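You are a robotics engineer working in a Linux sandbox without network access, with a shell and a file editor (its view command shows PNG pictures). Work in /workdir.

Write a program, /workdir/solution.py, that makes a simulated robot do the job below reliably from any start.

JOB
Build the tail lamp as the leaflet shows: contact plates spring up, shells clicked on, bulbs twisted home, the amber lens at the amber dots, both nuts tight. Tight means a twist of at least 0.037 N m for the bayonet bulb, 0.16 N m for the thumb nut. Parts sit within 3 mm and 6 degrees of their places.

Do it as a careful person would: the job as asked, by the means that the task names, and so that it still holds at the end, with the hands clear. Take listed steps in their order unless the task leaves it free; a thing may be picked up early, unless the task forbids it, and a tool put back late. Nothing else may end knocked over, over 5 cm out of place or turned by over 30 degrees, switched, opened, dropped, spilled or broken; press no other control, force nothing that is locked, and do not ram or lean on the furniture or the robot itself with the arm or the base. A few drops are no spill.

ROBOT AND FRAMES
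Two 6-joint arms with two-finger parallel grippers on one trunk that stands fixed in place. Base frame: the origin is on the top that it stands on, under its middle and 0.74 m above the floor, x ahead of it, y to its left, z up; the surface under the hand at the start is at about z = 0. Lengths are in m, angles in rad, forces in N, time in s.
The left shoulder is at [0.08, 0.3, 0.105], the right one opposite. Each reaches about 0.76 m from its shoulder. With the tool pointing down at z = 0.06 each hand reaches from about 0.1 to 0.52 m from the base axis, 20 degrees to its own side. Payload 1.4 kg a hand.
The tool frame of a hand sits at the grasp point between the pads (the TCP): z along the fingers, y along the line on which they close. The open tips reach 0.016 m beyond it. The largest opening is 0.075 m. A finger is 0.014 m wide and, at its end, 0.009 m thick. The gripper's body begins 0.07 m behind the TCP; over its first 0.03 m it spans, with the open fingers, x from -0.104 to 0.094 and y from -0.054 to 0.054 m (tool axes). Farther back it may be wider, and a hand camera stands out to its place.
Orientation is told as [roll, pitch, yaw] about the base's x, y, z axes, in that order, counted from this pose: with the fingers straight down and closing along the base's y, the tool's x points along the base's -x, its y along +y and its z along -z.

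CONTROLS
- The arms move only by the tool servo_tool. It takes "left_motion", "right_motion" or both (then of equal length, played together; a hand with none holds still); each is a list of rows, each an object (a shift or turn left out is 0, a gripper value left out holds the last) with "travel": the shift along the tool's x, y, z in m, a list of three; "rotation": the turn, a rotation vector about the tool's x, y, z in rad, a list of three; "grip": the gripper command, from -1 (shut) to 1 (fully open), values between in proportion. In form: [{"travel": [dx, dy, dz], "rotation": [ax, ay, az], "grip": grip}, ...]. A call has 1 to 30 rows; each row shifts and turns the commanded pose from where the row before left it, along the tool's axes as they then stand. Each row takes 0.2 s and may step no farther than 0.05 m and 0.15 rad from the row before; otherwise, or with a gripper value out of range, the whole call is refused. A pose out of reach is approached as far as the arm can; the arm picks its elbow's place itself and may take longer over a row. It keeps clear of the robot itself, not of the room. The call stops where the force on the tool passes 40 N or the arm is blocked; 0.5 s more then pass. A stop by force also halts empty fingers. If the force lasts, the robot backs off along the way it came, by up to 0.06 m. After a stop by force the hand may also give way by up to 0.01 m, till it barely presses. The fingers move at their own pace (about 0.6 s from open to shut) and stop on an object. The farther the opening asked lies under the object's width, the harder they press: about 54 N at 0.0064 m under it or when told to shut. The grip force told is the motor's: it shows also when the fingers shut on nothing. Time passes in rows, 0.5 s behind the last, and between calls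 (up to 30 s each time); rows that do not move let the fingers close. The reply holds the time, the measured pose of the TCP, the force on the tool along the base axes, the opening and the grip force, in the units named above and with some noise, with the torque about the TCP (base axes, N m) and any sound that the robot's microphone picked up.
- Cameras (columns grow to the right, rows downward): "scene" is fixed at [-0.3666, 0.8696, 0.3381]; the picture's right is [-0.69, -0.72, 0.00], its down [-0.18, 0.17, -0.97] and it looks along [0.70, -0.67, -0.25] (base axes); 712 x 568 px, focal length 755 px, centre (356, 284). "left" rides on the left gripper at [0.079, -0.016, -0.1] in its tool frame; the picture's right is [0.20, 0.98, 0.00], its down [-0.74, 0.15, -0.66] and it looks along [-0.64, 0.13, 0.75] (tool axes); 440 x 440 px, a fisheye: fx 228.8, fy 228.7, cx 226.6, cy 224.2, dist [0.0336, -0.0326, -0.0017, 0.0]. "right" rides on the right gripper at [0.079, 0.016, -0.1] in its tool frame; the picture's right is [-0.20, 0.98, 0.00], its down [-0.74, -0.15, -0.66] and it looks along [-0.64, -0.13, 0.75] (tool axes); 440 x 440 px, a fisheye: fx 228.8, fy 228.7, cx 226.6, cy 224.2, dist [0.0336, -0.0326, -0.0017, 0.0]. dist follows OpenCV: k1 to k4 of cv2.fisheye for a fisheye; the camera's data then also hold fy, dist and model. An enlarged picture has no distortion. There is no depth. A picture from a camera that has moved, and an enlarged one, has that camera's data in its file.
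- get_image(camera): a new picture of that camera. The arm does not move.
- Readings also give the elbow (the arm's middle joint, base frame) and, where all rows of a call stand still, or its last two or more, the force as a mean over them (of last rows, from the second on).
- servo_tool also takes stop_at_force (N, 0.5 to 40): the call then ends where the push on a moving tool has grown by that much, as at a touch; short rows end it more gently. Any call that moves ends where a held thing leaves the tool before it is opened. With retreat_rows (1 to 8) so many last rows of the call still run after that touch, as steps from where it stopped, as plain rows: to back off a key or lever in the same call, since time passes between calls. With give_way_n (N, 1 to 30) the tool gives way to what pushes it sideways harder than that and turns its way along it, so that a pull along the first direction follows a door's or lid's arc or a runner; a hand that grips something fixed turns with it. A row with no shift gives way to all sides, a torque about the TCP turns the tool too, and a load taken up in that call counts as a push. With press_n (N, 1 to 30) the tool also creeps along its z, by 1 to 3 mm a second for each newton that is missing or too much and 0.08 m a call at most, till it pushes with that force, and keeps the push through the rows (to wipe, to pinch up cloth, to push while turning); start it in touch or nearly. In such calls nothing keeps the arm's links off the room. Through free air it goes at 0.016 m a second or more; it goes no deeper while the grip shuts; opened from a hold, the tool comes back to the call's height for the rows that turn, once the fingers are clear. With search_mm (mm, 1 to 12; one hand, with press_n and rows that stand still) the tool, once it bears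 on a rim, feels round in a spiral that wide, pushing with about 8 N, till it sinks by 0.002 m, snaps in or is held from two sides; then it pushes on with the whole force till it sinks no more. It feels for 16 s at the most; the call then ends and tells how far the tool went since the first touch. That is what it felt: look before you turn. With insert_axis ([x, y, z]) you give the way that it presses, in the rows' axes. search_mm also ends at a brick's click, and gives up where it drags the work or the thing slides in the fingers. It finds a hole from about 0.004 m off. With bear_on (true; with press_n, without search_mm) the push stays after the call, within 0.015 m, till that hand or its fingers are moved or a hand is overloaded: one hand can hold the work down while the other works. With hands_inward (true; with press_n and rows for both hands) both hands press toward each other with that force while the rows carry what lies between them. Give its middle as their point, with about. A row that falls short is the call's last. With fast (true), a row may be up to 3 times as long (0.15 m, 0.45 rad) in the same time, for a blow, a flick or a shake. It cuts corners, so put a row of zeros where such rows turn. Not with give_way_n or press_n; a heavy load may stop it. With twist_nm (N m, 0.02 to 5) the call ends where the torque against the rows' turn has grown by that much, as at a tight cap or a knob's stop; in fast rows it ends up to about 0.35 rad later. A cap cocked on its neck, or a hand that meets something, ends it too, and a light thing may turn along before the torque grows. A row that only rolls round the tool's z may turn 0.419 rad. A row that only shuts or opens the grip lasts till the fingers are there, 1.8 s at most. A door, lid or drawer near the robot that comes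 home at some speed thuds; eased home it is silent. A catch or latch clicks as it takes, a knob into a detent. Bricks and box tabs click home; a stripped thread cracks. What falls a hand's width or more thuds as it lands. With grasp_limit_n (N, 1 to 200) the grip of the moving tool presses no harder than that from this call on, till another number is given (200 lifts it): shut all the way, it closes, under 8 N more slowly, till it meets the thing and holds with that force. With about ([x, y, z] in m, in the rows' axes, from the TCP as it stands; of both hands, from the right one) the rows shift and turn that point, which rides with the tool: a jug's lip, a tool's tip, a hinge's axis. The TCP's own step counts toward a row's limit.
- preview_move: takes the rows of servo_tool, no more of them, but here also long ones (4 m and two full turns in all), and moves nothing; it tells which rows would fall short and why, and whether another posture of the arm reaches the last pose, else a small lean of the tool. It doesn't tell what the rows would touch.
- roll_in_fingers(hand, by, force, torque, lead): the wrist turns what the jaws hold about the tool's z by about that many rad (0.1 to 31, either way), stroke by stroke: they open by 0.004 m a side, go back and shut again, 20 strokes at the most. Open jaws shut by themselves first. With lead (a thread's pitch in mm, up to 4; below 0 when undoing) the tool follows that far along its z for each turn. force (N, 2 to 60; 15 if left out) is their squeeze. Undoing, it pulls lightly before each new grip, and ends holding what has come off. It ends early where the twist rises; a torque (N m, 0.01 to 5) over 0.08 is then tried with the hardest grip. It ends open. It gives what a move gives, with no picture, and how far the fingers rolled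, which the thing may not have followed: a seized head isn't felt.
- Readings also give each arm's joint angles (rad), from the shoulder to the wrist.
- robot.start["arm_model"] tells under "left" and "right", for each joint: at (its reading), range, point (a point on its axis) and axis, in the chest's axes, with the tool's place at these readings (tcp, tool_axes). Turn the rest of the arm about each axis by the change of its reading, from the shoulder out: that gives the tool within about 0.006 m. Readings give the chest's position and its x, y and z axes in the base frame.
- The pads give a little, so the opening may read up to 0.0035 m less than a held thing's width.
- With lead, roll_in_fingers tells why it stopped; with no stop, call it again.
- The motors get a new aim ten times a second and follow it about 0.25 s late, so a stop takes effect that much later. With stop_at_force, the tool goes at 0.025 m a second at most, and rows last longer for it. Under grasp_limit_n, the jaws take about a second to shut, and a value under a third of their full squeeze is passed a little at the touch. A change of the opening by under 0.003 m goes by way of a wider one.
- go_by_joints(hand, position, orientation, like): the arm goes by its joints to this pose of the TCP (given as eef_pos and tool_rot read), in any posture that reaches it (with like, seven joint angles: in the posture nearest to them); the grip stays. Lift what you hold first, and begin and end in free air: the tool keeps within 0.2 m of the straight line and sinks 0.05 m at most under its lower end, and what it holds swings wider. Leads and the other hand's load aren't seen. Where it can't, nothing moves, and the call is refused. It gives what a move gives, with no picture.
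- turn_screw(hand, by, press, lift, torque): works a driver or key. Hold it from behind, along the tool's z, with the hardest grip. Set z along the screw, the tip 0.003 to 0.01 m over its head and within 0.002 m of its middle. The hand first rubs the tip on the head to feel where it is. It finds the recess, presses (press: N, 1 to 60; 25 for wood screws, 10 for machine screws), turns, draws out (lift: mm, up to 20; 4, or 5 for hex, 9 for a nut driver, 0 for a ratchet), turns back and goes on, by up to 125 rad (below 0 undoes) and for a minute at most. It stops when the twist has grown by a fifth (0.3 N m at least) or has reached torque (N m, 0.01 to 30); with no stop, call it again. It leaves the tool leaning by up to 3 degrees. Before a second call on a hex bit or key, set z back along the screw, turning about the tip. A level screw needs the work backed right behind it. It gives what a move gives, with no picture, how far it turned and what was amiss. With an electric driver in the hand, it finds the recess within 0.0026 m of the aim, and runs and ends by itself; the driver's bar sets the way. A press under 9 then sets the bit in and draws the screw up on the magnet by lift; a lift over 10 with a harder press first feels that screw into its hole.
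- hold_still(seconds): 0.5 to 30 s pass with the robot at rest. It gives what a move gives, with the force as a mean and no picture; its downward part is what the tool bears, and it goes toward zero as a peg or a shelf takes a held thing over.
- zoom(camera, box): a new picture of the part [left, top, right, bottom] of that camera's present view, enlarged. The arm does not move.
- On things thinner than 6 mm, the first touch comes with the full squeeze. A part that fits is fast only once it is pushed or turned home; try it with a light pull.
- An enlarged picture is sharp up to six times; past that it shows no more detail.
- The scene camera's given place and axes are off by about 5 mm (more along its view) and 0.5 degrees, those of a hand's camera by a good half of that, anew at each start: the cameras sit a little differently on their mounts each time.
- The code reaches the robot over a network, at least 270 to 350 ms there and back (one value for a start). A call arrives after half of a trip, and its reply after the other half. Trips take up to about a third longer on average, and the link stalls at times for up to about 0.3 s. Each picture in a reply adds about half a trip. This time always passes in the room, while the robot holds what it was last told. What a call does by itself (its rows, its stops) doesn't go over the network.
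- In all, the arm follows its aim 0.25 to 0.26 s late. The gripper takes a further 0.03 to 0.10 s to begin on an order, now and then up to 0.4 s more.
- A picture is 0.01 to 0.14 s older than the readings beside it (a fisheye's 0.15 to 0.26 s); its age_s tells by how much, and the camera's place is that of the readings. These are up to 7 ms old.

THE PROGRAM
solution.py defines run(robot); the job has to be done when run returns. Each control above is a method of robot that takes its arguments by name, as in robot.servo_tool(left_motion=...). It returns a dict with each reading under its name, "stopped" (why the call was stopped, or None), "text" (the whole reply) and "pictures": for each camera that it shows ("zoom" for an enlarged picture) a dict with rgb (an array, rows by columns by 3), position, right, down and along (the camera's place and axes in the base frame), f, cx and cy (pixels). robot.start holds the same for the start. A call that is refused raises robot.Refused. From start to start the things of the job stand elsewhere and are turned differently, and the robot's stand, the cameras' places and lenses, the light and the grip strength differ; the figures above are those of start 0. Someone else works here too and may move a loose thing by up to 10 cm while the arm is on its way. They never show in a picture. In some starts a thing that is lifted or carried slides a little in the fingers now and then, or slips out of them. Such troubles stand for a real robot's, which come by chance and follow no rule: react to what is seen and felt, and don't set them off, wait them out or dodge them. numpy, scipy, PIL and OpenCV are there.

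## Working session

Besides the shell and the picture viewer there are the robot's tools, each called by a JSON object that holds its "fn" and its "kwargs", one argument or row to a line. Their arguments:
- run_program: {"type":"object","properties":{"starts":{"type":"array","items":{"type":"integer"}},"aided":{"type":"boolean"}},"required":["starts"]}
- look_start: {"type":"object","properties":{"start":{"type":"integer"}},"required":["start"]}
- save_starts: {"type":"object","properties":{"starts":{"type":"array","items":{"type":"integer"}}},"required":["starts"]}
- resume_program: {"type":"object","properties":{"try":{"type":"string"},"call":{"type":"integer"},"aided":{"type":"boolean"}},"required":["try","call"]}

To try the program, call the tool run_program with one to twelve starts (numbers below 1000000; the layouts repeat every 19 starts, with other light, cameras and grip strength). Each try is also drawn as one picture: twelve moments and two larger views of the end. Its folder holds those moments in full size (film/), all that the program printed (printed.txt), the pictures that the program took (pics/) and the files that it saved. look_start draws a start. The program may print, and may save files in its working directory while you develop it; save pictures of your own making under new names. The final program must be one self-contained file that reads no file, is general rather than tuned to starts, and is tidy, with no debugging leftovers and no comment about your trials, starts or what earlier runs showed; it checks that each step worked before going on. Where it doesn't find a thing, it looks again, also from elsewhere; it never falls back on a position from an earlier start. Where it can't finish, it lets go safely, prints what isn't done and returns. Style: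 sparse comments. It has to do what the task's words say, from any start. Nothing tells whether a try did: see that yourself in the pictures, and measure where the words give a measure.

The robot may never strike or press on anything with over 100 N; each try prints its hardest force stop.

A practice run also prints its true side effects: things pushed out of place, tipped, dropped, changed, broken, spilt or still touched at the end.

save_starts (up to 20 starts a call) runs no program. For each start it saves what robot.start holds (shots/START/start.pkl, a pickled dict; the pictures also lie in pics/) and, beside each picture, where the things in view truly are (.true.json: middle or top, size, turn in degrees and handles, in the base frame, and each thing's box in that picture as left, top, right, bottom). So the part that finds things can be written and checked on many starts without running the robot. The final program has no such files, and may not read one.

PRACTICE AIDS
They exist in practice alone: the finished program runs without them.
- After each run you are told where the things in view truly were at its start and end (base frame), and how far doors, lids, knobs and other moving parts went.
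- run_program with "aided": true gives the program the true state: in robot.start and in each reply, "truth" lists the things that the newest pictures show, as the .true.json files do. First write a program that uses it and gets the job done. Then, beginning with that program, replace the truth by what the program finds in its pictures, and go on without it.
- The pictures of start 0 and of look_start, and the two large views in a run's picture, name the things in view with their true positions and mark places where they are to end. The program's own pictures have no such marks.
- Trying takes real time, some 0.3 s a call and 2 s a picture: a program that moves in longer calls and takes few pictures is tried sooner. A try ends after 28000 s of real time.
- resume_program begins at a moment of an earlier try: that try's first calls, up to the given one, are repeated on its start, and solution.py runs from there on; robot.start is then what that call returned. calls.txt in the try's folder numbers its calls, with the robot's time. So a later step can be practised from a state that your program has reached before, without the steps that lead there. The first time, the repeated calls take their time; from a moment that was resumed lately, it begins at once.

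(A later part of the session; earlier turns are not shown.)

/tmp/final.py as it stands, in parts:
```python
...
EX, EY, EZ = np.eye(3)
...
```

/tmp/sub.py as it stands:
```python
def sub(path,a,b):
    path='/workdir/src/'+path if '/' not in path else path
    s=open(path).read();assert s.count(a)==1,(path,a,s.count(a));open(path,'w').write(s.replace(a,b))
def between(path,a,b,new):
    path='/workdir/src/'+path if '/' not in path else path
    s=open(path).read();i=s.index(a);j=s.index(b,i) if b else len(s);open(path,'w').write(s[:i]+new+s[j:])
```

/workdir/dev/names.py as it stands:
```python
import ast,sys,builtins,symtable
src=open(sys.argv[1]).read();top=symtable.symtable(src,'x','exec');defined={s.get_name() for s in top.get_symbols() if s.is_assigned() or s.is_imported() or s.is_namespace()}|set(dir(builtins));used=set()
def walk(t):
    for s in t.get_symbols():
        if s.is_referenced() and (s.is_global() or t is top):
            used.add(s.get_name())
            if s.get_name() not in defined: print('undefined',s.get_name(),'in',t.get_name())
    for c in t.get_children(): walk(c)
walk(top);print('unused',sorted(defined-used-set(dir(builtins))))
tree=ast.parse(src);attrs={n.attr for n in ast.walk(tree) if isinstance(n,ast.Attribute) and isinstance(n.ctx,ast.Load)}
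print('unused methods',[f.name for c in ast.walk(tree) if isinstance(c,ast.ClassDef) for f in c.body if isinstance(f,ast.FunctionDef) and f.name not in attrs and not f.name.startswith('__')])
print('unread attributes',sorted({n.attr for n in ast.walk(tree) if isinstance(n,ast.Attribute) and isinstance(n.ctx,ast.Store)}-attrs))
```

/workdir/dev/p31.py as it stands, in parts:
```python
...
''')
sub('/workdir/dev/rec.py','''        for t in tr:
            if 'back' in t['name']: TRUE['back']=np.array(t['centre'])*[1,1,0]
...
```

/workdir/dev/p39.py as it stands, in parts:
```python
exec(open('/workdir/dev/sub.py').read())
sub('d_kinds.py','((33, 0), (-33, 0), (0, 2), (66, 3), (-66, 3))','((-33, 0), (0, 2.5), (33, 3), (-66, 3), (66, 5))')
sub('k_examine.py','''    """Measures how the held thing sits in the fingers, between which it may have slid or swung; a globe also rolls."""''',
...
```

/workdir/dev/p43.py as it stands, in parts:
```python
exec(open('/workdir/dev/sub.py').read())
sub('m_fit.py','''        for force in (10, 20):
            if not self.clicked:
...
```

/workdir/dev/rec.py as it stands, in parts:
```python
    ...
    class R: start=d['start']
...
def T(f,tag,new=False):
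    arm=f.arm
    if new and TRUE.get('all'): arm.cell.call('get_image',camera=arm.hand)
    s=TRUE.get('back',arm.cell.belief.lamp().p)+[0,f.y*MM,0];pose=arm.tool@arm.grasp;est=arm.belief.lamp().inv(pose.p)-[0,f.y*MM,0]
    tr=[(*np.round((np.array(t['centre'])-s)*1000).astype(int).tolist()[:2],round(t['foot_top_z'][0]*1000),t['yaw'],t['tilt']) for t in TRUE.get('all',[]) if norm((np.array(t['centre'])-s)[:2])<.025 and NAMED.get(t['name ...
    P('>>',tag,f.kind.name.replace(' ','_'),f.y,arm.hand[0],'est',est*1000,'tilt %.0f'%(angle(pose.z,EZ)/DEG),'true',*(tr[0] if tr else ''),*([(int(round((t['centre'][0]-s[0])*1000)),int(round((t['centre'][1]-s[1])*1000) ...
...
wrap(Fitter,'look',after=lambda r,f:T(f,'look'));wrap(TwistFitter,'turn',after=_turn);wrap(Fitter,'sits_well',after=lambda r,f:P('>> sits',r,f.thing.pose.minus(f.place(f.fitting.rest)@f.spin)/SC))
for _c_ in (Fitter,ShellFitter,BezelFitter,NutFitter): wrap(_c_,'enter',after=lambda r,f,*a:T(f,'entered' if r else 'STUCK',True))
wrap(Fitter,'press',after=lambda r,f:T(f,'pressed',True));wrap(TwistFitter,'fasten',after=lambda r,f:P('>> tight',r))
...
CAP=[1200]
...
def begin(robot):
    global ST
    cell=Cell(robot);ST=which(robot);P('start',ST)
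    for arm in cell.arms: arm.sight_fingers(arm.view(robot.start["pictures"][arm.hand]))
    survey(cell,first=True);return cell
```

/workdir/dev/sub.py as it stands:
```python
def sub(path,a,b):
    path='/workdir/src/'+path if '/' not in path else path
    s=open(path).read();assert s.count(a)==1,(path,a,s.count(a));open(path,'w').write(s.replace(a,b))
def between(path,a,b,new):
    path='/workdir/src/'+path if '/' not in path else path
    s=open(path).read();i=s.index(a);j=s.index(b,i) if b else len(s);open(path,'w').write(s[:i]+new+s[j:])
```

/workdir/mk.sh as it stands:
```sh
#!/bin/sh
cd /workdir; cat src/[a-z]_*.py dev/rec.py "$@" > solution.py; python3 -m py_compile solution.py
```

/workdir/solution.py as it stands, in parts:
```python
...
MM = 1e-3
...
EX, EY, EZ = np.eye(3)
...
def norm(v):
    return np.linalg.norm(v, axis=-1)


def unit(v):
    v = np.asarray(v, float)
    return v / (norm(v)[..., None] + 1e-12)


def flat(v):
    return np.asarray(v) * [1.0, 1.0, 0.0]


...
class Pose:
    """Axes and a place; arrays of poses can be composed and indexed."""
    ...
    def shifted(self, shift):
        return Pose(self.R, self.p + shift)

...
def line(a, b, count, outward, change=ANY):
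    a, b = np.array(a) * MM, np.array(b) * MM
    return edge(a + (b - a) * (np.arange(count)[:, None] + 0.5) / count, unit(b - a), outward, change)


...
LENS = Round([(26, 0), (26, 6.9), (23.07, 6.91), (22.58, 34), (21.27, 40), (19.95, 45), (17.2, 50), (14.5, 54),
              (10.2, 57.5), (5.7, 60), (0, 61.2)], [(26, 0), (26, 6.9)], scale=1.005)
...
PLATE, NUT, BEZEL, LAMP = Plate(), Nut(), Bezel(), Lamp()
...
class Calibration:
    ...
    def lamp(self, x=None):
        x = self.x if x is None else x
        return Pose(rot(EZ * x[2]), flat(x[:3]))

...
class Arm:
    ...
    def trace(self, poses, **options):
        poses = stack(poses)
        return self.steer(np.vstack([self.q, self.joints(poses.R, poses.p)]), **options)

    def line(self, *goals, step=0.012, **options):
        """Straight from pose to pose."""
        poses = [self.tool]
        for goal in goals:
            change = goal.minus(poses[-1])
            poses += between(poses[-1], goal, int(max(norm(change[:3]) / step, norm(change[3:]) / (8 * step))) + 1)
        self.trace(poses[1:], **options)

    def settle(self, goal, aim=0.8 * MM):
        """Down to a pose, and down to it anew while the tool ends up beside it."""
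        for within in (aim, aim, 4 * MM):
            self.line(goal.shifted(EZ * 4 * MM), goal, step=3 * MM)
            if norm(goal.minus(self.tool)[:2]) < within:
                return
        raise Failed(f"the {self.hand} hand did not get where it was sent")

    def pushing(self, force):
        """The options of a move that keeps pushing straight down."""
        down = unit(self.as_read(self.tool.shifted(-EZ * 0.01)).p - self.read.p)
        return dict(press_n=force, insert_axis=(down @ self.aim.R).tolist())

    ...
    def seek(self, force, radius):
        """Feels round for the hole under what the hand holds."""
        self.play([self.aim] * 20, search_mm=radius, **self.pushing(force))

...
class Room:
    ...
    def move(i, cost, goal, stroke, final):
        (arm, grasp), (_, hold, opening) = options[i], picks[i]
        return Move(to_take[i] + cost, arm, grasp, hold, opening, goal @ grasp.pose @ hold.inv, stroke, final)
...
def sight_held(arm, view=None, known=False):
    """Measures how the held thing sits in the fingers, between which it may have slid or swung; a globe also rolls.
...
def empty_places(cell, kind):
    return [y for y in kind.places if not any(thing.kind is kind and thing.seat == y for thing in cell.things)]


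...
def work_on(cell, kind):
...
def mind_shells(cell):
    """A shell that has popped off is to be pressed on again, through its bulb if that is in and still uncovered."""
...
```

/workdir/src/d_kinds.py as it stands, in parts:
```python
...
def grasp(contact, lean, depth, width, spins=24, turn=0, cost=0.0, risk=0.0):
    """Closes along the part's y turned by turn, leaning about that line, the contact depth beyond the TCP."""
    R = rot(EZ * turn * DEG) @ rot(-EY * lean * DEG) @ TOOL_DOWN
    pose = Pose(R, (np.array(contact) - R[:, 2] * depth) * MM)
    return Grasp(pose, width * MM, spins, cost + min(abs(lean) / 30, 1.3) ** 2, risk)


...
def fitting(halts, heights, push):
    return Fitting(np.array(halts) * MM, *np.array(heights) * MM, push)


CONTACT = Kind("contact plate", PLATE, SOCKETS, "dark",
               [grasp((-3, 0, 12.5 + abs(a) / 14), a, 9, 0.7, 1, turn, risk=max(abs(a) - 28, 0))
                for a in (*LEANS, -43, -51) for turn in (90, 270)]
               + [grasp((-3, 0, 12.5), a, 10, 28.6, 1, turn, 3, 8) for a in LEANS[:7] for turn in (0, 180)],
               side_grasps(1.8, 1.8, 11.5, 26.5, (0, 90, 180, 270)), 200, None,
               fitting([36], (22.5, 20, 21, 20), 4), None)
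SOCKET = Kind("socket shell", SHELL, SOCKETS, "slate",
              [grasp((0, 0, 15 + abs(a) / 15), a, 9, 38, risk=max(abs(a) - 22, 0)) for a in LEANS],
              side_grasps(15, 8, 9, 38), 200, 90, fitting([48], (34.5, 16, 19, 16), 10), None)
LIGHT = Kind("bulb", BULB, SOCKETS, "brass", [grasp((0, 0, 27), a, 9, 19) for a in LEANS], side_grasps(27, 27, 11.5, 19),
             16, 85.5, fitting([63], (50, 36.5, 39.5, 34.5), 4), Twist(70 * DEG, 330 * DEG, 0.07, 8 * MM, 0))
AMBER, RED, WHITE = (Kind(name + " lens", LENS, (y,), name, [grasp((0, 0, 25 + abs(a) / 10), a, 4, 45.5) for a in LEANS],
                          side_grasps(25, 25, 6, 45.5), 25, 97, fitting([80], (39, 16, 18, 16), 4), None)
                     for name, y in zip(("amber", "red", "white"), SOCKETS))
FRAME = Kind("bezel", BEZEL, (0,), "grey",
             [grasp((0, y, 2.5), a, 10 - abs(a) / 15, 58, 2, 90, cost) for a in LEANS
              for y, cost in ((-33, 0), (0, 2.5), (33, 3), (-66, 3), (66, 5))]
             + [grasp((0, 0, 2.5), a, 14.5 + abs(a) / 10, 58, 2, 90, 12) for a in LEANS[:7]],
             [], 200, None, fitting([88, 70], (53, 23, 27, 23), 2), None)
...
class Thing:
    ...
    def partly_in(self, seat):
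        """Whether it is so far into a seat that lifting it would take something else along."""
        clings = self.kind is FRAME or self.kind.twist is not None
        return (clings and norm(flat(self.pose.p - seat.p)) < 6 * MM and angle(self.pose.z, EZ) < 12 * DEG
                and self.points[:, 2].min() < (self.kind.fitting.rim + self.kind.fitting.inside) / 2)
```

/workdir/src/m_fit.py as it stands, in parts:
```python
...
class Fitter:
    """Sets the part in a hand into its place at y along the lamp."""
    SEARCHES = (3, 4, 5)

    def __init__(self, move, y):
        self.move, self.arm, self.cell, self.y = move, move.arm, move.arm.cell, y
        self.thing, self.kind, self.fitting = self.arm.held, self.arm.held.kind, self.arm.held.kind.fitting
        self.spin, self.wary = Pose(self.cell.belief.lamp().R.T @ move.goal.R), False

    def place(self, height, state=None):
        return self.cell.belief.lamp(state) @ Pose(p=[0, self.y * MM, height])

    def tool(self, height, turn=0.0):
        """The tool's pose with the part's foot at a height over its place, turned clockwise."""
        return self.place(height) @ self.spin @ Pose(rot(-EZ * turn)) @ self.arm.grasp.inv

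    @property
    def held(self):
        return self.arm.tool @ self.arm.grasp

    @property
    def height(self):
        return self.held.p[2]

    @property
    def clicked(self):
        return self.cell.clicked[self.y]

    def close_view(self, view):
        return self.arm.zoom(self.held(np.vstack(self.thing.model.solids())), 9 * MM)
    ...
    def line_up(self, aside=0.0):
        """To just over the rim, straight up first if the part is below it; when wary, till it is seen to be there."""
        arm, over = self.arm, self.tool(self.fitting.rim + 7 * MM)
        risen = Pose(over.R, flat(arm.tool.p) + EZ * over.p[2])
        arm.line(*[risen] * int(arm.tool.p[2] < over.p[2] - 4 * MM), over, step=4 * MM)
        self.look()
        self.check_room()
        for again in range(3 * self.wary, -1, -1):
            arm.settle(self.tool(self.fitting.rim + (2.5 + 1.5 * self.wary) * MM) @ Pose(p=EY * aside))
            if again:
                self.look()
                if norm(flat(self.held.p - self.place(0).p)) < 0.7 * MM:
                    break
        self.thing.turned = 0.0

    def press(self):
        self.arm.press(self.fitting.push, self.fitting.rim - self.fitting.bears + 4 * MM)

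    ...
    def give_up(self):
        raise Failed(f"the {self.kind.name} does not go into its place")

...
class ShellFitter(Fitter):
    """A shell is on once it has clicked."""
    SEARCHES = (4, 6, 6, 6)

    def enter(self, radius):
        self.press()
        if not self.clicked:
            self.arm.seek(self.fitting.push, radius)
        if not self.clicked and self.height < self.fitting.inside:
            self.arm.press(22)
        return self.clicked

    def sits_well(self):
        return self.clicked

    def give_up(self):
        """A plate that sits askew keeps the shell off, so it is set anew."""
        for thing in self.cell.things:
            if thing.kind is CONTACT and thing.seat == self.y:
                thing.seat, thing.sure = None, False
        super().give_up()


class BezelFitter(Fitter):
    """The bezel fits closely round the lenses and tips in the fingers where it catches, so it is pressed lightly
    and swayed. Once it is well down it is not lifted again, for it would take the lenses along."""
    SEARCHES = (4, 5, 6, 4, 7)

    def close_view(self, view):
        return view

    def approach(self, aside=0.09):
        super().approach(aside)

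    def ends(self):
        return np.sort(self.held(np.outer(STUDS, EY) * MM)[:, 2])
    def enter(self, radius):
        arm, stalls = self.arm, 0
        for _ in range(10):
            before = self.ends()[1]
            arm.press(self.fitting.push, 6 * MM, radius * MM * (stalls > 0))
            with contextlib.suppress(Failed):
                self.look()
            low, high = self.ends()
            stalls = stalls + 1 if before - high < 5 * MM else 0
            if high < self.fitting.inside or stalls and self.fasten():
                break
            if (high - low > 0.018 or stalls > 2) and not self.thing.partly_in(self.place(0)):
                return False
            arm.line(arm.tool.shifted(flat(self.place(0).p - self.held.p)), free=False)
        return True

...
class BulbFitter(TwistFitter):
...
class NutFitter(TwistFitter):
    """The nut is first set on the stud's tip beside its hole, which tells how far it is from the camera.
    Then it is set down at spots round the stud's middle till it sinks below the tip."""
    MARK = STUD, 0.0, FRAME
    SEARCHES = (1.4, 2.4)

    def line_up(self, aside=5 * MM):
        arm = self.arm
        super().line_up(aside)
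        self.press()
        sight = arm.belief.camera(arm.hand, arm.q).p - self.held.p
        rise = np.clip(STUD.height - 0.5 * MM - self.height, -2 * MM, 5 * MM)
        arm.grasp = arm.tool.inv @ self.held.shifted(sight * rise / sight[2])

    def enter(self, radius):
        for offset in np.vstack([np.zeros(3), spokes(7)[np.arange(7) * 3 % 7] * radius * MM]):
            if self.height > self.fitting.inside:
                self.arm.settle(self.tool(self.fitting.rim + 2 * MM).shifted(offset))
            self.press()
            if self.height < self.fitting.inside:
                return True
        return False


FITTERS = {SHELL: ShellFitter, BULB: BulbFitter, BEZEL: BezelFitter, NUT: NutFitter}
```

```bash
cd /workdir && cat > dev/p44.py <<'EOF'
exec(open('/workdir/dev/sub.py').read())
sub('d_kinds.py','[grasp((0, 0, 15 + abs(a) / 15), a, 9, 38,','[grasp((0, 0, 18 + abs(a) / 15), a, 9, 38,')
sub('d_kinds.py','clings = self.kind is FRAME or self.kind.twist is not None','clings = self.kind is not CONTACT and self.model is not LENS')
sub('m_fit.py','''    SEARCHES = (3, 4, 5)
''','''    SEARCHES, DRIFT = (3, 4, 5), 0.3 * MM
''')
sub('m_fit.py','''    """Sets the part in a hand into its place at y along the lamp."""''','''    """Sets the part in a hand into its place at y along the lamp.
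    A hand that presses drifts toward its shoulder, so it starts from a little farther out."""''')
sub('m_fit.py','''        self.spin, self.wary = Pose(self.cell.belief.lamp().R.T @ move.goal.R), False
''','''        self.spin, self.wary = Pose(self.cell.belief.lamp().R.T @ move.goal.R), False
        self.offset = unit(flat(move.goal.p - self.arm.link.base)) * self.DRIFT
''')
sub('m_fit.py','''    @property
    def clicked(self):''','''    @property
    def miss(self):
        return flat(self.held.p - self.place(0).p)

    @property
    def clicked(self):''')
sub('m_fit.py','''            arm.settle(self.tool(self.fitting.rim + (2.5 + 1.5 * self.wary) * MM) @ Pose(p=EY * aside))
''','''            arm.settle(self.tool(self.fitting.rim + (2.5 + 1.5 * self.wary) * MM).shifted(self.offset) @ Pose(p=EY * aside))
''')
sub('m_fit.py','if norm(flat(self.held.p - self.place(0).p)) < 0.7 * MM:','if norm(self.miss - self.offset) < 0.7 * MM:')
sub('m_fit.py','arm.line(arm.tool.shifted(flat(self.place(0).p - self.held.p)), free=False)','arm.line(arm.tool.shifted(-self.miss), free=False)')
sub('m_fit.py','''    SEARCHES = (4, 6, 6, 6)

    def enter(self, radius):
        self.press()
        if not self.clicked:
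''','''    SEARCHES, DRIFT = (4, 5, 6, 6), 1.0 * MM

    def enter(self, radius):
        self.press()
        if not self.clicked and self.height > self.fitting.inside:
            self.offset = self.offset - np.clip(self.miss, -2 * MM, 2 * MM) / 2
''')
sub('m_fit.py','''    SEARCHES = (4, 5, 6, 4, 7)
''','''    SEARCHES, DRIFT = (4, 5, 6, 4, 7), 0.0
''')
sub('m_fit.py','''    SEARCHES = (1.4, 2.4)
''','''    SEARCHES, DRIFT = (1.4, 2.4), 0.0
''')
sub('m_fit.py','''class BezelFitter(Fitter):''','''class LensFitter(Fitter):
    """A lens that is pushed about would lever the shell off, so it is only swayed a little."""
    SEARCHES, DRIFT = (2, 2, 3, 3), 0.0

    def enter(self, radius):
        self.press()
        if self.height > self.fitting.inside:
            self.arm.press(2, 8 * MM, radius * MM)
            sight_held(self.arm, known=True)
        return self.height < self.fitting.inside + 0.5 * MM


class BezelFitter(Fitter):''')
sub('m_fit.py','BULB: BulbFitter, BEZEL','BULB: BulbFitter, LENS: LensFitter, BEZEL')
sub('d_kinds.py','(39, 16, 18, 16)','(39, 16, 19, 16)')
sub('/workdir/dev/rec.py','for _c_ in (Fitter,ShellFitter,BezelFitter,NutFitter)','for _c_ in [c for c in (Fitter,ShellFitter,LensFitter,BezelFitter,NutFitter,BulbFitter) if "enter" in c.__dict__]')
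EOF
python3 dev/p44.py; sed -n '/^class ShellFitter/,/^class LensFitter/p' src/m_fit.py
cat > dev/x40.py <<'EOF'
def wring(f,force):
    a=0.2*(1-np.cos(np.arange(1,17)*np.pi/4));h=f.height
    f.arm.trace([f.tool(h,x) for x in a],free=False,**f.arm.pushing(force))
K=[0]
def _enter(f,radius):
    arm=f.arm;f.press();K[0]+=1
    ways=dict(wring=lambda:wring(f,5),plain=lambda:arm.press(8,.012),sway=lambda:arm.press(6,.02,2.5*MM),seek=lambda:arm.seek(8,2))
    for name in (('plain','sway','wring','seek'),('wring','wring','sway','seek'),('sway','sway','wring','seek'))[(K[0]+ST)%3]:
        if f.height<f.fitting.inside: break
        ways[name]();T(f,'way '+name,True)
    T(f,'entered',True)
    return f.height<f.fitting.inside+.5*MM
BulbFitter.enter=_enter
CAP[0]=300
def run(robot):
    cell=begin(robot)
    try:
        while kind:=next((k for k in (SOCKET,LIGHT) if empty_places(cell,k)),None):
            K.append(0)
            if len(K)>40: break
            with contextlib.suppress(Failed): work_on(cell,kind)
            mind_shells(cell)
    except Budget: pass
EOF
./mk.sh dev/x40.py && python3 dev/names.py solution.py
```

```text
class ShellFitter(Fitter):
    """A shell is on once it has clicked."""
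    SEARCHES, DRIFT = (4, 5, 6, 6), 1.0 * MM

    def enter(self, radius):
        self.press()
        if not self.clicked and self.height > self.fitting.inside:
            self.offset = self.offset - np.clip(self.miss, -2 * MM, 2 * MM) / 2
            self.arm.seek(self.fitting.push, radius)
        if not self.clicked and self.height < self.fitting.inside:
            self.arm.press(22)
        return self.clicked

    def sits_well(self):
        return self.clicked

    def give_up(self):
        """A plate that sits askew keeps the shell off, so it is set anew."""
        for thing in self.cell.things:
            if thing.kind is CONTACT and thing.seat == self.y:
                thing.seat, thing.sure = None, False
        super().give_up()


class LensFitter(Fitter):
undefined self in top
undefined ST in run
undefined ST in begin
undefined ST in _enter
unused ['restore']
unused methods []
unread attributes []
```

```bash
cd /workdir && cat > dev/p45.py <<'EOF'
exec(open('/workdir/dev/sub.py').read())
sub('m_fit.py','        if not self.clicked and self.height > self.fitting.inside:\n','        if not self.clicked or self.height > self.fitting.inside:\n')
sub('m_fit.py','''                thing.seat, thing.sure = None, False
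        super().give_up()
''','''                thing.seat, thing.sure = None, False
        self.arm.line(self.arm.tool.shifted(EZ * 0.02), step=4 * MM)
        super().give_up()
''')
EOF
python3 dev/p45.py; ./mk.sh dev/x40.py
```

```text
(no output)
```

{"fn": "run_program", "kwargs": {
  "starts": [102,103,107,96,104,98,105,100,101,106,112,78],
  "aided": true
}}

```text
start 102: the program ran to its end; ended at 572 s after 267 calls; force stops 0; side effects: none; picture: runs/039_start102/film.png
truly, at the start (base frame, m): bulb contact plate middle [0.154, 0.078, 0.007], turned 48.0 degrees; bulb contact plate middle [0.121, 0.012, 0.007], turned 180.0 degrees; bulb contact plate middle [0.244, -0.102, 0.007], turned 58.0 degrees; amber lens middle [0.424, -0.147, 0.031], turned 82.0 degrees; red lens middle [0.394, 0.161, 0.031], turned -75.0 degrees; white lens middle [0.533, 0.024, 0.031], turned 95.0 degrees; bezel middle [0.42, -0.577, 0.017], turned -96.0 degrees; socket shell middle [0.283, 0.168, 0.017], turned 138.0 degrees; bayonet bulb middle [0.332, -0.492, 0.019], turned -159.0 degrees; socket shell middle [0.385, 0.035, 0.017], turned -154.0 degrees; bayonet bulb middle [0.154, -0.45, 0.019], turned -70.0 degrees; socket shell middle [0.364, -0.034, 0.017], turned 75.0 degrees; bayonet bulb middle [0.116, -0.59, 0.019], turned 114.0 degrees; thumb nut middle [0.203, -0.401, 0.008], turned 132.0 degrees; thumb nut middle [0.34, -0.588, 0.008], turned 30.0 degrees; bulb block middle [0.21, -0.525, 0.009], turned -90.0 degrees
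truly, at the end (base frame, m): bulb contact plate middle [0.154, 0.078, 0.007], turned 48.0 degrees; bulb contact plate middle [0.121, 0.012, 0.007], turned 180.0 degrees; bulb contact plate middle [0.244, -0.102, 0.007], turned 58.0 degrees; amber lens middle [0.424, -0.147, 0.031], turned 82.0 degrees; red lens middle [0.394, 0.161, 0.031], turned -75.0 degrees; white lens middle [0.533, 0.024, 0.031], turned 95.0 degrees; bezel middle [0.42, -0.577, 0.017], turned -96.0 degrees; socket shell middle [0.31, -0.183, 0.033], turned 109.0 degrees; bayonet bulb middle [0.31, -0.249, 0.053], turned -88.0 degrees; socket shell middle [0.31, -0.249, 0.033], turned 164.0 degrees; bayonet bulb middle [0.31, -0.183, 0.053], turned 58.0 degrees; socket shell middle [0.31, -0.315, 0.033], turned 2.0 degrees; bayonet bulb middle [0.31, -0.315, 0.053], turned -159.0 degrees; thumb nut middle [0.203, -0.401, 0.008], turned 132.0 degrees; thumb nut middle [0.34, -0.588, 0.008], turned 30.0 degrees; tail lamp back middle [0.31, -0.249, 0.022], turned -90.0 degrees

start 103: the program ran to its end; ended at 563 s after 266 calls; force stops 0; side effects: none; picture: runs/039_start103/film.png
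truly, at the start (base frame, m): bulb contact plate middle [0.253, 0.395, 0.008], turned 66.0 degrees; bulb contact plate middle [0.193, 0.299, 0.007], turned -34.0 degrees; bulb contact plate middle [0.28, 0.182, 0.007], turned 26.0 degrees; amber lens middle [0.437, 0.219, 0.031], turned 136.0 degrees; red lens middle [0.465, 0.417, 0.031], turned -100.0 degrees; white lens middle [0.44, 0.339, 0.031], turned 105.0 degrees; bezel middle [0.486, -0.251, 0.017], turned -88.0 degrees; socket shell middle [0.353, 0.353, 0.017], turned 82.0 degrees; bayonet bulb middle [0.223, -0.144, 0.019], turned -94.0 degrees; socket shell middle [0.216, 0.147, 0.017], turned 60.0 degrees; bayonet bulb middle [0.339, -0.217, 0.019], turned 16.0 degrees; socket shell middle [0.34, 0.252, 0.017], turned 49.0 degrees; bayonet bulb middle [0.222, -0.447, 0.019], turned -34.0 degrees; thumb nut middle [0.383, -0.331, 0.008], turned -19.0 degrees; thumb nut middle [0.378, -0.265, 0.008], turned -159.0 degrees; bezel rest middle [0.486, -0.251, 0.007], turned -88.0 degrees
truly, at the end (base frame, m): bulb contact plate middle [0.253, 0.395, 0.008], turned 66.0 degrees; bulb contact plate middle [0.193, 0.299, 0.007], turned -34.0 degrees; bulb contact plate middle [0.28, 0.182, 0.007], turned 26.0 degrees; amber lens middle [0.437, 0.219, 0.031], turned 136.0 degrees; red lens middle [0.465, 0.417, 0.031], turned -100.0 degrees; white lens middle [0.44, 0.339, 0.031], turned 105.0 degrees; bezel middle [0.486, -0.251, 0.017], turned -88.0 degrees; socket shell middle [0.36, 0.067, 0.033], turned 82.0 degrees; bayonet bulb middle [0.36, 0.067, 0.053], turned -146.0 degrees; socket shell middle [0.36, -0.065, 0.033], turned 169.0 degrees; socket shell middle [0.36, 0.001, 0.033], turned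 49.0 degrees; bayonet bulb middle [0.36, -0.065, 0.053], turned 49.0 degrees; thumb nut middle [0.383, -0.331, 0.008], turned -19.0 degrees; thumb nut middle [0.378, -0.265, 0.008], turned -159.0 degrees; tail lamp back middle [0.36, 0.001, 0.022], turned -90.0 degrees; plate board middle [0.262, 0.292, 0.009], turned -100.0 degrees

start 107: the program ran to its end; ended at 677 s after 316 calls; force stops 0; side effects: none; picture: runs/039_start107/film.png
truly, at the start (base frame, m): bulb contact plate middle [0.31, 0.156, 0.007], turned -74.0 degrees; bulb contact plate middle [0.204, 0.115, 0.007], turned -71.0 degrees; bulb contact plate middle [0.247, -0.059, 0.007], turned 132.0 degrees; amber lens middle [0.478, -0.062, 0.031], turned 63.0 degrees; red lens middle [0.491, 0.249, 0.031], turned 111.0 degrees; white lens middle [0.459, 0.03, 0.031], turned -15.0 degrees; bezel middle [0.493, -0.535, 0.017], turned -90.0 degrees; socket shell middle [0.372, 0.262, 0.017], turned 43.0 degrees; bayonet bulb middle [0.224, -0.294, 0.019], turned -67.0 degrees; socket shell middle [0.372, 0.146, 0.017], turned 67.0 degrees; bayonet bulb middle [0.236, -0.445, 0.024], turned 94.0 degrees; socket shell middle [0.378, 0.035, 0.017], turned 118.0 degrees; bayonet bulb middle [0.076, -0.471, 0.019], turned 151.0 degrees; thumb nut middle [0.404, -0.409, 0.008], turned -3.0 degrees; thumb nut middle [0.313, -0.481, 0.008], turned -180.0 degrees; tail lamp back middle [0.36, -0.2, 0.022], turned -90.0 degrees
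truly, at the end (base frame, m): bulb contact plate middle [0.31, 0.156, 0.007], turned -74.0 degrees; bulb contact plate middle [0.204, 0.115, 0.007], turned -71.0 degrees; bulb contact plate middle [0.247, -0.059, 0.007], turned 132.0 degrees; amber lens middle [0.478, -0.062, 0.031], turned 63.0 degrees; red lens middle [0.491, 0.249, 0.031], turned 111.0 degrees; white lens middle [0.459, 0.03, 0.031], turned -15.0 degrees; bezel middle [0.493, -0.535, 0.017], turned -90.0 degrees; socket shell middle [0.36, -0.133, 0.033], turned 16.0 degrees; bayonet bulb middle [0.36, -0.133, 0.053], turned -15.0 degrees; socket shell middle [0.36, -0.199, 0.033], turned 55.0 degrees; bayonet bulb middle [0.36, -0.199, 0.053], turned 153.0 degrees; socket shell middle [0.36, -0.265, 0.033], turned -18.0 degrees; bayonet bulb middle [0.36, -0.265, 0.053], turned -67.0 degrees; thumb nut middle [0.404, -0.409, 0.008], turned -3.0 degrees; thumb nut middle [0.313, -0.481, 0.008], turned -180.0 degrees; tail lamp back middle [0.36, -0.199, 0.022], turned -90.0 degrees

start 96: the program ran to its end; ended at 653 s after 302 calls; force stops 0; side effects: none; picture: runs/039_start96/film.png
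truly, at the start (base frame, m): bulb contact plate middle [0.246, 0.535, 0.007], turned 53.0 degrees; bulb contact plate middle [0.212, 0.342, 0.025], turned -166.0 degrees; bulb contact plate middle [0.24, 0.274, 0.011], turned 29.0 degrees; amber lens middle [0.476, 0.31, 0.031], turned 43.0 degrees; red lens middle [0.463, 0.518, 0.031], turned 96.0 degrees; white lens middle [0.416, 0.43, 0.031], turned 93.0 degrees; bezel middle [0.476, -0.098, 0.017], turned -93.0 degrees; socket shell middle [0.324, 0.563, 0.017], turned 69.0 degrees; bayonet bulb middle [0.218, -0.052, 0.019], turned -73.0 degrees; socket shell middle [0.282, 0.409, 0.017], turned 44.0 degrees; bayonet bulb middle [0.189, -0.172, 0.019], turned -13.0 degrees; socket shell middle [0.347, 0.363, 0.017], turned 100.0 degrees; bayonet bulb middle [0.354, -0.265, 0.019], turned 51.0 degrees; thumb nut middle [0.259, 0.015, 0.008], turned -108.0 degrees; thumb nut middle [0.337, -0.1, 0.008], turned 79.0 degrees; bezel rest middle [0.476, -0.098, 0.007], turned -93.0 degrees
truly, at the end (base frame, m): bulb contact plate middle [0.246, 0.535, 0.007], turned 53.0 degrees; bulb contact plate middle [0.212, 0.342, 0.025], turned -166.0 degrees; bulb contact plate middle [0.24, 0.274, 0.011], turned 29.0 degrees; amber lens middle [0.476, 0.31, 0.031], turned 43.0 degrees; white lens middle [0.416, 0.43, 0.031], turned 93.0 degrees; bezel middle [0.476, -0.098, 0.017], turned -93.0 degrees; socket shell middle [0.36, 0.215, 0.033], turned 25.0 degrees; bayonet bulb middle [0.36, 0.215, 0.053], turned -12.0 degrees; socket shell middle [0.36, 0.149, 0.033], turned 13.0 degrees; bayonet bulb middle [0.36, 0.149, 0.053], turned 60.0 degrees; socket shell middle [0.36, 0.083, 0.033], turned 25.0 degrees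; bayonet bulb middle [0.36, 0.083, 0.053], turned 145.0 degrees; thumb nut middle [0.259, 0.015, 0.008], turned -108.0 degrees; thumb nut middle [0.337, -0.1, 0.008], turned 79.0 degrees; tail lamp back middle [0.36, 0.149, 0.022], turned -90.0 degrees; bezel rest middle [0.476, -0.098, 0.007], turned -93.0 degrees

start 104: the program ran to its end; ended at 582 s after 260 calls; force stops 0; side effects: none; picture: runs/039_start104/film.png
truly, at the start (base frame, m): bulb contact plate middle [0.129, 0.181, 0.012], turned 23.0 degrees; bulb contact plate middle [0.159, 0.018, 0.012], turned 70.0 degrees; amber lens middle [0.392, 0.191, 0.031], turned -174.0 degrees; red lens middle [0.476, 0.328, 0.031], turned -81.0 degrees; white lens middle [0.394, 0.282, 0.031], turned 122.0 degrees; bezel middle [0.465, -0.411, 0.017], turned -75.0 degrees; socket shell middle [0.221, 0.38, 0.017], turned 165.0 degrees; bayonet bulb middle [0.203, -0.287, 0.019], turned -71.0 degrees; socket shell middle [0.273, 0.196, 0.017], turned -151.0 degrees; socket shell middle [0.237, 0.083, 0.017], turned 104.0 degrees; bayonet bulb middle [0.33, -0.401, 0.019], turned 166.0 degrees; thumb nut middle [0.263, -0.256, 0.008], turned 92.0 degrees; thumb nut middle [0.354, -0.496, 0.008], turned 30.0 degrees; bezel rest middle [0.465, -0.411, 0.007], turned -75.0 degrees; bulb block middle [0.26, -0.375, 0.009], turned -90.0 degrees; tail lamp back middle [0.36, -0.1, 0.022], turned -90.0 degrees
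truly, at the end (base frame, m): bulb contact plate middle [0.21, 0.212, 0.007], turned 45.0 degrees; bulb contact plate middle [0.159, 0.018, 0.012], turned 70.0 degrees; amber lens middle [0.392, 0.191, 0.031], turned -174.0 degrees; red lens middle [0.476, 0.328, 0.031], turned -81.0 degrees; white lens middle [0.394, 0.282, 0.031], turned 122.0 degrees; bezel middle [0.465, -0.411, 0.017], turned -75.0 degrees; socket shell middle [0.36, -0.033, 0.033], turned 29.0 degrees; bayonet bulb middle [0.36, -0.033, 0.053], turned 41.0 degrees; socket shell middle [0.36, -0.099, 0.033], turned 162.0 degrees; bayonet bulb middle [0.36, -0.165, 0.053], turned 9.0 degrees; socket shell middle [0.36, -0.165, 0.033], turned -168.0 degrees; bayonet bulb middle [0.36, -0.099, 0.053], turned -104.0 degrees; thumb nut middle [0.263, -0.256, 0.008], turned 92.0 degrees; thumb nut middle [0.354, -0.496, 0.008], turned 30.0 degrees; tail lamp back middle [0.36, -0.099, 0.022], turned -90.0 degrees; bulb block middle [0.26, -0.375, 0.009], turned -90.0 degrees

start 98: the program ran to its end; ended at 564 s after 271 calls; force stops 0; side effects: none; picture: runs/039_start98/film.png
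truly, at the start (base frame, m): bulb contact plate middle [0.2, 0.523, 0.007], turned -173.0 degrees; bulb contact plate middle [0.217, 0.458, 0.007], turned 63.0 degrees; bulb contact plate middle [0.198, 0.335, 0.007], turned 51.0 degrees; amber lens middle [0.357, 0.307, 0.031], turned -72.0 degrees; red lens middle [0.37, 0.517, 0.031], turned 145.0 degrees; white lens middle [0.416, 0.413, 0.031], turned -25.0 degrees; bezel middle [0.39, -0.119, 0.017], turned -90.0 degrees; socket shell middle [0.256, 0.533, 0.017], turned 166.0 degrees; bayonet bulb middle [0.171, -0.016, 0.019], turned -160.0 degrees; socket shell middle [0.281, 0.452, 0.017], turned 13.0 degrees; bayonet bulb middle [0.294, -0.079, 0.019], turned -100.0 degrees; socket shell middle [0.307, 0.393, 0.017], turned 91.0 degrees; bayonet bulb middle [0.256, -0.239, 0.019], turned -145.0 degrees; thumb nut middle [0.25, -0.077, 0.008], turned -94.0 degrees; thumb nut middle [0.278, -0.124, 0.008], turned 49.0 degrees; taped shell carton middle [0.555, -0.37, 0.043], turned -95.0 degrees
truly, at the end (base frame, m): bulb contact plate middle [0.2, 0.523, 0.007], turned -173.0 degrees; bulb contact plate middle [0.217, 0.458, 0.007], turned 63.0 degrees; bulb contact plate middle [0.198, 0.335, 0.007], turned 51.0 degrees; amber lens middle [0.357, 0.307, 0.031], turned -72.0 degrees; red lens middle [0.37, 0.517, 0.031], turned 145.0 degrees; white lens middle [0.416, 0.413, 0.031], turned -25.0 degrees; bezel middle [0.39, -0.119, 0.017], turned -90.0 degrees; socket shell middle [0.26, 0.216, 0.033], turned 105.0 degrees; bayonet bulb middle [0.26, 0.216, 0.053], turned -117.0 degrees; socket shell middle [0.26, 0.15, 0.033], turned -17.0 degrees; bayonet bulb middle [0.26, 0.15, 0.053],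 turned 66.0 degrees; socket shell middle [0.26, 0.084, 0.033], turned -44.0 degrees; bayonet bulb middle [0.26, 0.084, 0.053], turned -72.0 degrees; thumb nut middle [0.25, -0.077, 0.008], turned -94.0 degrees; thumb nut middle [0.278, -0.124, 0.008], turned 49.0 degrees; tail lamp back middle [0.26, 0.15, 0.022], turned -90.0 degrees

start 105: the program ran to its end; ended at 590 s after 280 calls; force stops 0; side effects: none; picture: runs/039_start105/film.png
truly, at the start (base frame, m): bulb contact plate middle [0.218, 0.486, 0.007], turned -141.0 degrees; bulb contact plate middle [0.193, 0.389, 0.012], turned 158.0 degrees; bulb contact plate middle [0.133, 0.267, 0.017], turned -66.0 degrees; amber lens middle [0.473, 0.27, 0.031], turned 59.0 degrees; red lens middle [0.474, 0.567, 0.031], turned 97.0 degrees; white lens middle [0.575, 0.405, 0.031], turned -66.0 degrees; bezel middle [0.434, -0.237, 0.017], turned -100.0 degrees; socket shell middle [0.243, 0.382, 0.017], turned -98.0 degrees; bayonet bulb middle [0.19, 0.02, 0.019], turned -152.0 degrees; socket shell middle [0.332, 0.463, 0.017], turned 31.0 degrees; bayonet bulb middle [0.189, -0.129, 0.019], turned -172.0 degrees; socket shell middle [0.363, 0.335, 0.017], turned -72.0 degrees; bayonet bulb middle [0.303, -0.275, 0.019], turned -149.0 degrees; thumb nut middle [0.235, -0.064, 0.008], turned -119.0 degrees; thumb nut middle [0.312, -0.183, 0.008], turned 19.0 degrees; bezel rest middle [0.434, -0.237, 0.007], turned -100.0 degrees
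truly, at the end (base frame, m): bulb contact plate middle [0.218, 0.486, 0.007], turned -141.0 degrees; bulb contact plate middle [0.193, 0.389, 0.012], turned 158.0 degrees; bulb contact plate middle [0.133, 0.267, 0.017], turned -66.0 degrees; amber lens middle [0.473, 0.27, 0.031], turned 59.0 degrees; red lens middle [0.474, 0.567, 0.031], turned 97.0 degrees; bezel middle [0.434, -0.237, 0.017], turned -100.0 degrees; socket shell middle [0.36, 0.1, 0.033], turned -128.0 degrees; bayonet bulb middle [0.36, 0.166, 0.053], turned -85.0 degrees; socket shell middle [0.36, 0.166, 0.033], turned 0.0 degrees; bayonet bulb middle [0.36, 0.1, 0.053], turned 2.0 degrees; socket shell middle [0.36, 0.034, 0.033], turned -119.0 degrees; bayonet bulb middle [0.36, 0.034, 0.053], turned -44.0 degrees; thumb nut middle [0.235, -0.064, 0.008], turned -119.0 degrees; thumb nut middle [0.312, -0.183, 0.008], turned 19.0 degrees; tail lamp back middle [0.36, 0.1, 0.022], turned -90.0 degrees; bulb block middle [0.26, -0.175, 0.009], turned -90.0 degrees

start 100: the program ran to its end; ended at 678 s after 300 calls; force stops 0; side effects: none; picture: runs/039_start100/film.png
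truly, at the start (base frame, m): bulb contact plate middle [0.191, 0.348, 0.025], turned -69.0 degrees; bulb contact plate middle [0.207, 0.41, 0.007], turned -20.0 degrees; bulb contact plate middle [0.246, 0.286, 0.005], turned 160.0 degrees; amber lens middle [0.473, 0.315, 0.031], turned 140.0 degrees; red lens middle [0.598, 0.416, 0.031], turned -177.0 degrees; white lens middle [0.281, 0.415, 0.031], turned -10.0 degrees; bezel middle [0.476, -0.149, 0.017], turned -91.0 degrees; socket shell middle [0.468, 0.465, 0.017], turned 135.0 degrees; bayonet bulb middle [0.074, -0.058, 0.019], turned -13.0 degrees; socket shell middle [0.374, 0.376, 0.017], turned 94.0 degrees; bayonet bulb middle [0.211, -0.055, 0.019], turned -6.0 degrees; socket shell middle [0.334, 0.309, 0.017], turned 37.0 degrees; bayonet bulb middle [0.182, -0.191, 0.019], turned 66.0 degrees; thumb nut middle [0.257, 0.009, 0.008], turned -126.0 degrees; thumb nut middle [0.404, -0.174, 0.008], turned -163.0 degrees; bezel rest middle [0.476, -0.149, 0.007], turned -91.0 degrees
truly, at the end (base frame, m): bulb contact plate middle [0.191, 0.348, 0.025], turned -69.0 degrees; bulb contact plate middle [0.207, 0.41, 0.007], turned -20.0 degrees; bulb contact plate middle [0.246, 0.286, 0.005], turned 160.0 degrees; amber lens middle [0.473, 0.315, 0.031], turned 140.0 degrees; white lens middle [0.281, 0.415, 0.031], turned -10.0 degrees; bezel middle [0.476, -0.149, 0.017], turned -91.0 degrees; socket shell middle [0.36, 0.166, 0.033], turned 13.0 degrees; bayonet bulb middle [0.36, 0.1, 0.053], turned -133.0 degrees; socket shell middle [0.36, 0.1, 0.033], turned 49.0 degrees; bayonet bulb middle [0.36, 0.166, 0.053], turned 79.0 degrees; socket shell middle [0.36, 0.034, 0.033], turned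 -8.0 degrees; bayonet bulb middle [0.36, 0.034, 0.053], turned -159.0 degrees; thumb nut middle [0.257, 0.009, 0.008], turned -126.0 degrees; thumb nut middle [0.404, -0.174, 0.008], turned -163.0 degrees; tail lamp back middle [0.36, 0.1, 0.022], turned -90.0 degrees; bezel rest middle [0.476, -0.149, 0.007], turned -91.0 degrees

start 101: the program ran to its end; ended at 520 s after 257 calls; force stops 0; side effects: none; picture: runs/039_start101/film.png
truly, at the start (base frame, m): bulb contact plate middle [0.122, 0.55, 0.007], turned -87.0 degrees; bulb contact plate middle [0.123, 0.464, 0.007], turned 7.0 degrees; bulb contact plate middle [0.144, 0.397, 0.007], turned 163.0 degrees; amber lens middle [0.424, 0.316, 0.031], turned -81.0 degrees; red lens middle [0.334, 0.694, 0.031], turned 61.0 degrees; white lens middle [0.421, 0.489, 0.031], turned 13.0 degrees; bezel middle [0.41, -0.123, 0.017], turned -77.0 degrees; socket shell middle [0.31, 0.617, 0.017], turned -95.0 degrees; bayonet bulb middle [0.25, 0.076, 0.019], turned 139.0 degrees; socket shell middle [0.338, 0.533, 0.017], turned 96.0 degrees; bayonet bulb middle [0.144, -0.033, 0.019], turned 159.0 degrees; socket shell middle [0.343, 0.427, 0.017], turned -136.0 degrees; bayonet bulb middle [0.099, 0.048, 0.019], turned 17.0 degrees; thumb nut middle [0.284, -0.013, 0.008], turned -36.0 degrees; thumb nut middle [0.278, -0.107, 0.008], turned 84.0 degrees; bezel rest middle [0.41, -0.123, 0.007], turned -77.0 degrees
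truly, at the end (base frame, m): bulb contact plate middle [0.122, 0.55, 0.007], turned -87.0 degrees; bulb contact plate middle [0.123, 0.464, 0.007], turned 7.0 degrees; bulb contact plate middle [0.144, 0.397, 0.007], turned 163.0 degrees; amber lens middle [0.424, 0.316, 0.031], turned -81.0 degrees; white lens middle [0.421, 0.489, 0.031], turned 13.0 degrees; bezel middle [0.41, -0.123, 0.017], turned -77.0 degrees; socket shell middle [0.311, 0.265, 0.033], turned -140.0 degrees; bayonet bulb middle [0.311, 0.265, 0.053], turned 176.0 degrees; socket shell middle [0.311, 0.199, 0.033], turned 36.0 degrees; bayonet bulb middle [0.311, 0.133, 0.053], turned -158.0 degrees; socket shell middle [0.311, 0.133, 0.033], turned 134.0 degrees; bayonet bulb middle [0.311, 0.199, 0.053], turned 54.0 degrees; thumb nut middle [0.284, -0.013, 0.008], turned -36.0 degrees; thumb nut middle [0.278, -0.107, 0.008], turned 84.0 degrees; tail lamp back middle [0.311, 0.199, 0.022], turned -90.0 degrees; bulb block middle [0.21, -0.075, 0.009], turned -90.0 degrees

start 106: the program ran to its end; ended at 498 s after 251 calls; force stops 0; side effects: none; picture: runs/039_start106/film.png
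truly, at the start (base frame, m): bulb contact plate middle [0.139, -0.055, 0.017], turned -172.0 degrees; bulb contact plate middle [0.201, 0.015, 0.007], turned 36.0 degrees; bulb contact plate middle [0.211, -0.096, 0.007], turned -55.0 degrees; amber lens middle [0.472, -0.043, 0.031], turned -132.0 degrees; red lens middle [0.469, 0.195, 0.031], turned -5.0 degrees; white lens middle [0.483, 0.097, 0.031], turned -122.0 degrees; bezel middle [0.468, -0.595, 0.017], turned -94.0 degrees; socket shell middle [0.303, 0.012, 0.017], turned 64.0 degrees; bayonet bulb middle [0.341, -0.588, 0.019], turned -42.0 degrees; socket shell middle [0.385, -0.006, 0.017], turned -62.0 degrees; bayonet bulb middle [0.099, -0.496, 0.019], turned 55.0 degrees; socket shell middle [0.252, -0.202, 0.017], turned 130.0 degrees; bayonet bulb middle [0.275, -0.725, 0.019], turned -28.0 degrees; thumb nut middle [0.361, -0.534, 0.008], turned 152.0 degrees; thumb nut middle [0.398, -0.683, 0.008], turned 87.0 degrees; bulb block middle [0.26, -0.575, 0.009], turned -90.0 degrees
truly, at the end (base frame, m): bulb contact plate middle [0.139, -0.055, 0.017], turned -172.0 degrees; bulb contact plate middle [0.201, 0.015, 0.007], turned 36.0 degrees; bulb contact plate middle [0.211, -0.096, 0.007], turned -55.0 degrees; amber lens middle [0.472, -0.043, 0.031], turned -132.0 degrees; red lens middle [0.469, 0.195, 0.031], turned -5.0 degrees; white lens middle [0.483, 0.097, 0.031], turned -122.0 degrees; bezel middle [0.468, -0.595, 0.017], turned -94.0 degrees; socket shell middle [0.36, -0.234, 0.033], turned -19.0 degrees; bayonet bulb middle [0.36, -0.234, 0.053], turned -28.0 degrees; socket shell middle [0.36, -0.3, 0.033], turned -123.0 degrees; bayonet bulb middle [0.36, -0.3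, 0.053], turned 161.0 degrees; socket shell middle [0.36, -0.366, 0.033], turned 100.0 degrees; bayonet bulb middle [0.36, -0.366, 0.053], turned -53.0 degrees; thumb nut middle [0.361, -0.534, 0.008], turned 152.0 degrees; thumb nut middle [0.398, -0.683, 0.008], turned 87.0 degrees; tail lamp back middle [0.36, -0.3, 0.022], turned -90.0 degrees

start 112: the program ran to its end; ended at 768 s after 341 calls; force stops 0; side effects: none; picture: runs/039_start112/film.png
truly, at the start (base frame, m): bulb contact plate middle [0.156, 0.516, 0.007], turned -115.0 degrees; bulb contact plate middle [0.15, 0.454, 0.007], turned -29.0 degrees; bulb contact plate middle [0.172, 0.321, 0.007], turned 140.0 degrees; amber lens middle [0.404, 0.351, 0.031], turned -149.0 degrees; red lens middle [0.463, 0.621, 0.031], turned -110.0 degrees; white lens middle [0.41, 0.456, 0.031], turned 75.0 degrees; bezel middle [0.418, -0.094, 0.017], turned -93.0 degrees; socket shell middle [0.386, 0.548, 0.017], turned 74.0 degrees; bayonet bulb middle [0.248, -0.042, 0.009], turned -44.0 degrees; socket shell middle [0.3, 0.485, 0.017], turned 17.0 degrees; bayonet bulb middle [0.067, 0.054, 0.019], turned 155.0 degrees; socket shell middle [0.441, 0.224, 0.017], turned -161.0 degrees; bayonet bulb middle [0.212, -0.234, 0.019], turned -165.0 degrees; thumb nut middle [0.333, -0.06, 0.008], turned 170.0 degrees; thumb nut middle [0.317, -0.192, 0.008], turned 172.0 degrees; plate board middle [0.21, 0.44, 0.009], turned -90.0 degrees
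truly, at the end (base frame, m): bulb contact plate middle [0.156, 0.516, 0.007], turned -115.0 degrees; bulb contact plate middle [0.15, 0.454, 0.007], turned -29.0 degrees; bulb contact plate middle [0.172, 0.321, 0.007], turned 140.0 degrees; amber lens middle [0.404, 0.351, 0.031], turned -149.0 degrees; red lens middle [0.463, 0.621, 0.031], turned -110.0 degrees; white lens middle [0.41, 0.456, 0.031], turned 75.0 degrees; bezel middle [0.418, -0.094, 0.017], turned -93.0 degrees; socket shell middle [0.31, 0.216, 0.033], turned -122.0 degrees; bayonet bulb middle [0.31, 0.15, 0.053], turned -104.0 degrees; socket shell middle [0.31, 0.15, 0.033], turned -135.0 degrees; bayonet bulb middle [0.31, 0.216, 0.053], turned 30.0 degrees; socket shell middle [0.31, 0.084, 0.033], turned 11.0 degrees; bayonet bulb middle [0.31, 0.084, 0.053], turned -49.0 degrees; thumb nut middle [0.333, -0.06, 0.008], turned 170.0 degrees; thumb nut middle [0.317, -0.192, 0.008], turned 172.0 degrees; tail lamp back middle [0.31, 0.15, 0.022], turned -90.0 degrees

start 78: the program ran to its end; ended at 548 s after 264 calls; force stops 0; side effects: none; picture: runs/039_start78/film.png
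truly, at the start (base frame, m): bulb contact plate middle [0.161, 0.04, 0.007], turned 96.0 degrees; bulb contact plate middle [0.157, -0.033, 0.025], turned -130.0 degrees; bulb contact plate middle [0.25, -0.104, 0.007], turned 55.0 degrees; amber lens middle [0.44, -0.09, 0.031], turned 47.0 degrees; red lens middle [0.444, 0.18, 0.031], turned -174.0 degrees; white lens middle [0.586, 0.008, 0.031], turned -113.0 degrees; bezel middle [0.479, -0.64, 0.017], turned -96.0 degrees; socket shell middle [0.292, -0.035, 0.017], turned 1.0 degrees; bayonet bulb middle [0.186, -0.418, 0.019], turned 14.0 degrees; socket shell middle [0.372, 0.0, 0.017], turned -95.0 degrees; bayonet bulb middle [0.143, -0.504, 0.019], turned -91.0 degrees; socket shell middle [0.24, -0.197, 0.017], turned 46.0 degrees; bayonet bulb middle [0.315, -0.584, 0.019], turned 60.0 degrees; thumb nut middle [0.239, -0.425, 0.008], turned -136.0 degrees; thumb nut middle [0.386, -0.603, 0.008], turned -16.0 degrees; bulb block middle [0.26, -0.575, 0.009], turned -90.0 degrees
truly, at the end (base frame, m): bulb contact plate middle [0.161, 0.04, 0.007], turned 96.0 degrees; bulb contact plate middle [0.157, -0.033, 0.025], turned -130.0 degrees; bulb contact plate middle [0.25, -0.104, 0.007], turned 55.0 degrees; amber lens middle [0.44, -0.09, 0.031], turned 47.0 degrees; red lens middle [0.444, 0.18, 0.031], turned -174.0 degrees; white lens middle [0.586, 0.008, 0.031], turned -113.0 degrees; bezel middle [0.479, -0.64, 0.017], turned -96.0 degrees; socket shell middle [0.36, -0.3, 0.033], turned -13.0 degrees; bayonet bulb middle [0.36, -0.234, 0.053], turned 43.0 degrees; socket shell middle [0.36, -0.234, 0.033], turned -110.0 degrees; bayonet bulb middle [0.36, -0.366, 0.053], turned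 -15.0 degrees; socket shell middle [0.36, -0.366, 0.033], turned 1.0 degrees; bayonet bulb middle [0.36, -0.3, 0.053], turned 75.0 degrees; thumb nut middle [0.239, -0.425, 0.008], turned -136.0 degrees; thumb nut middle [0.386, -0.603, 0.008], turned -16.0 degrees; tail lamp back middle [0.36, -0.3, 0.022], turned -90.0 degrees
```

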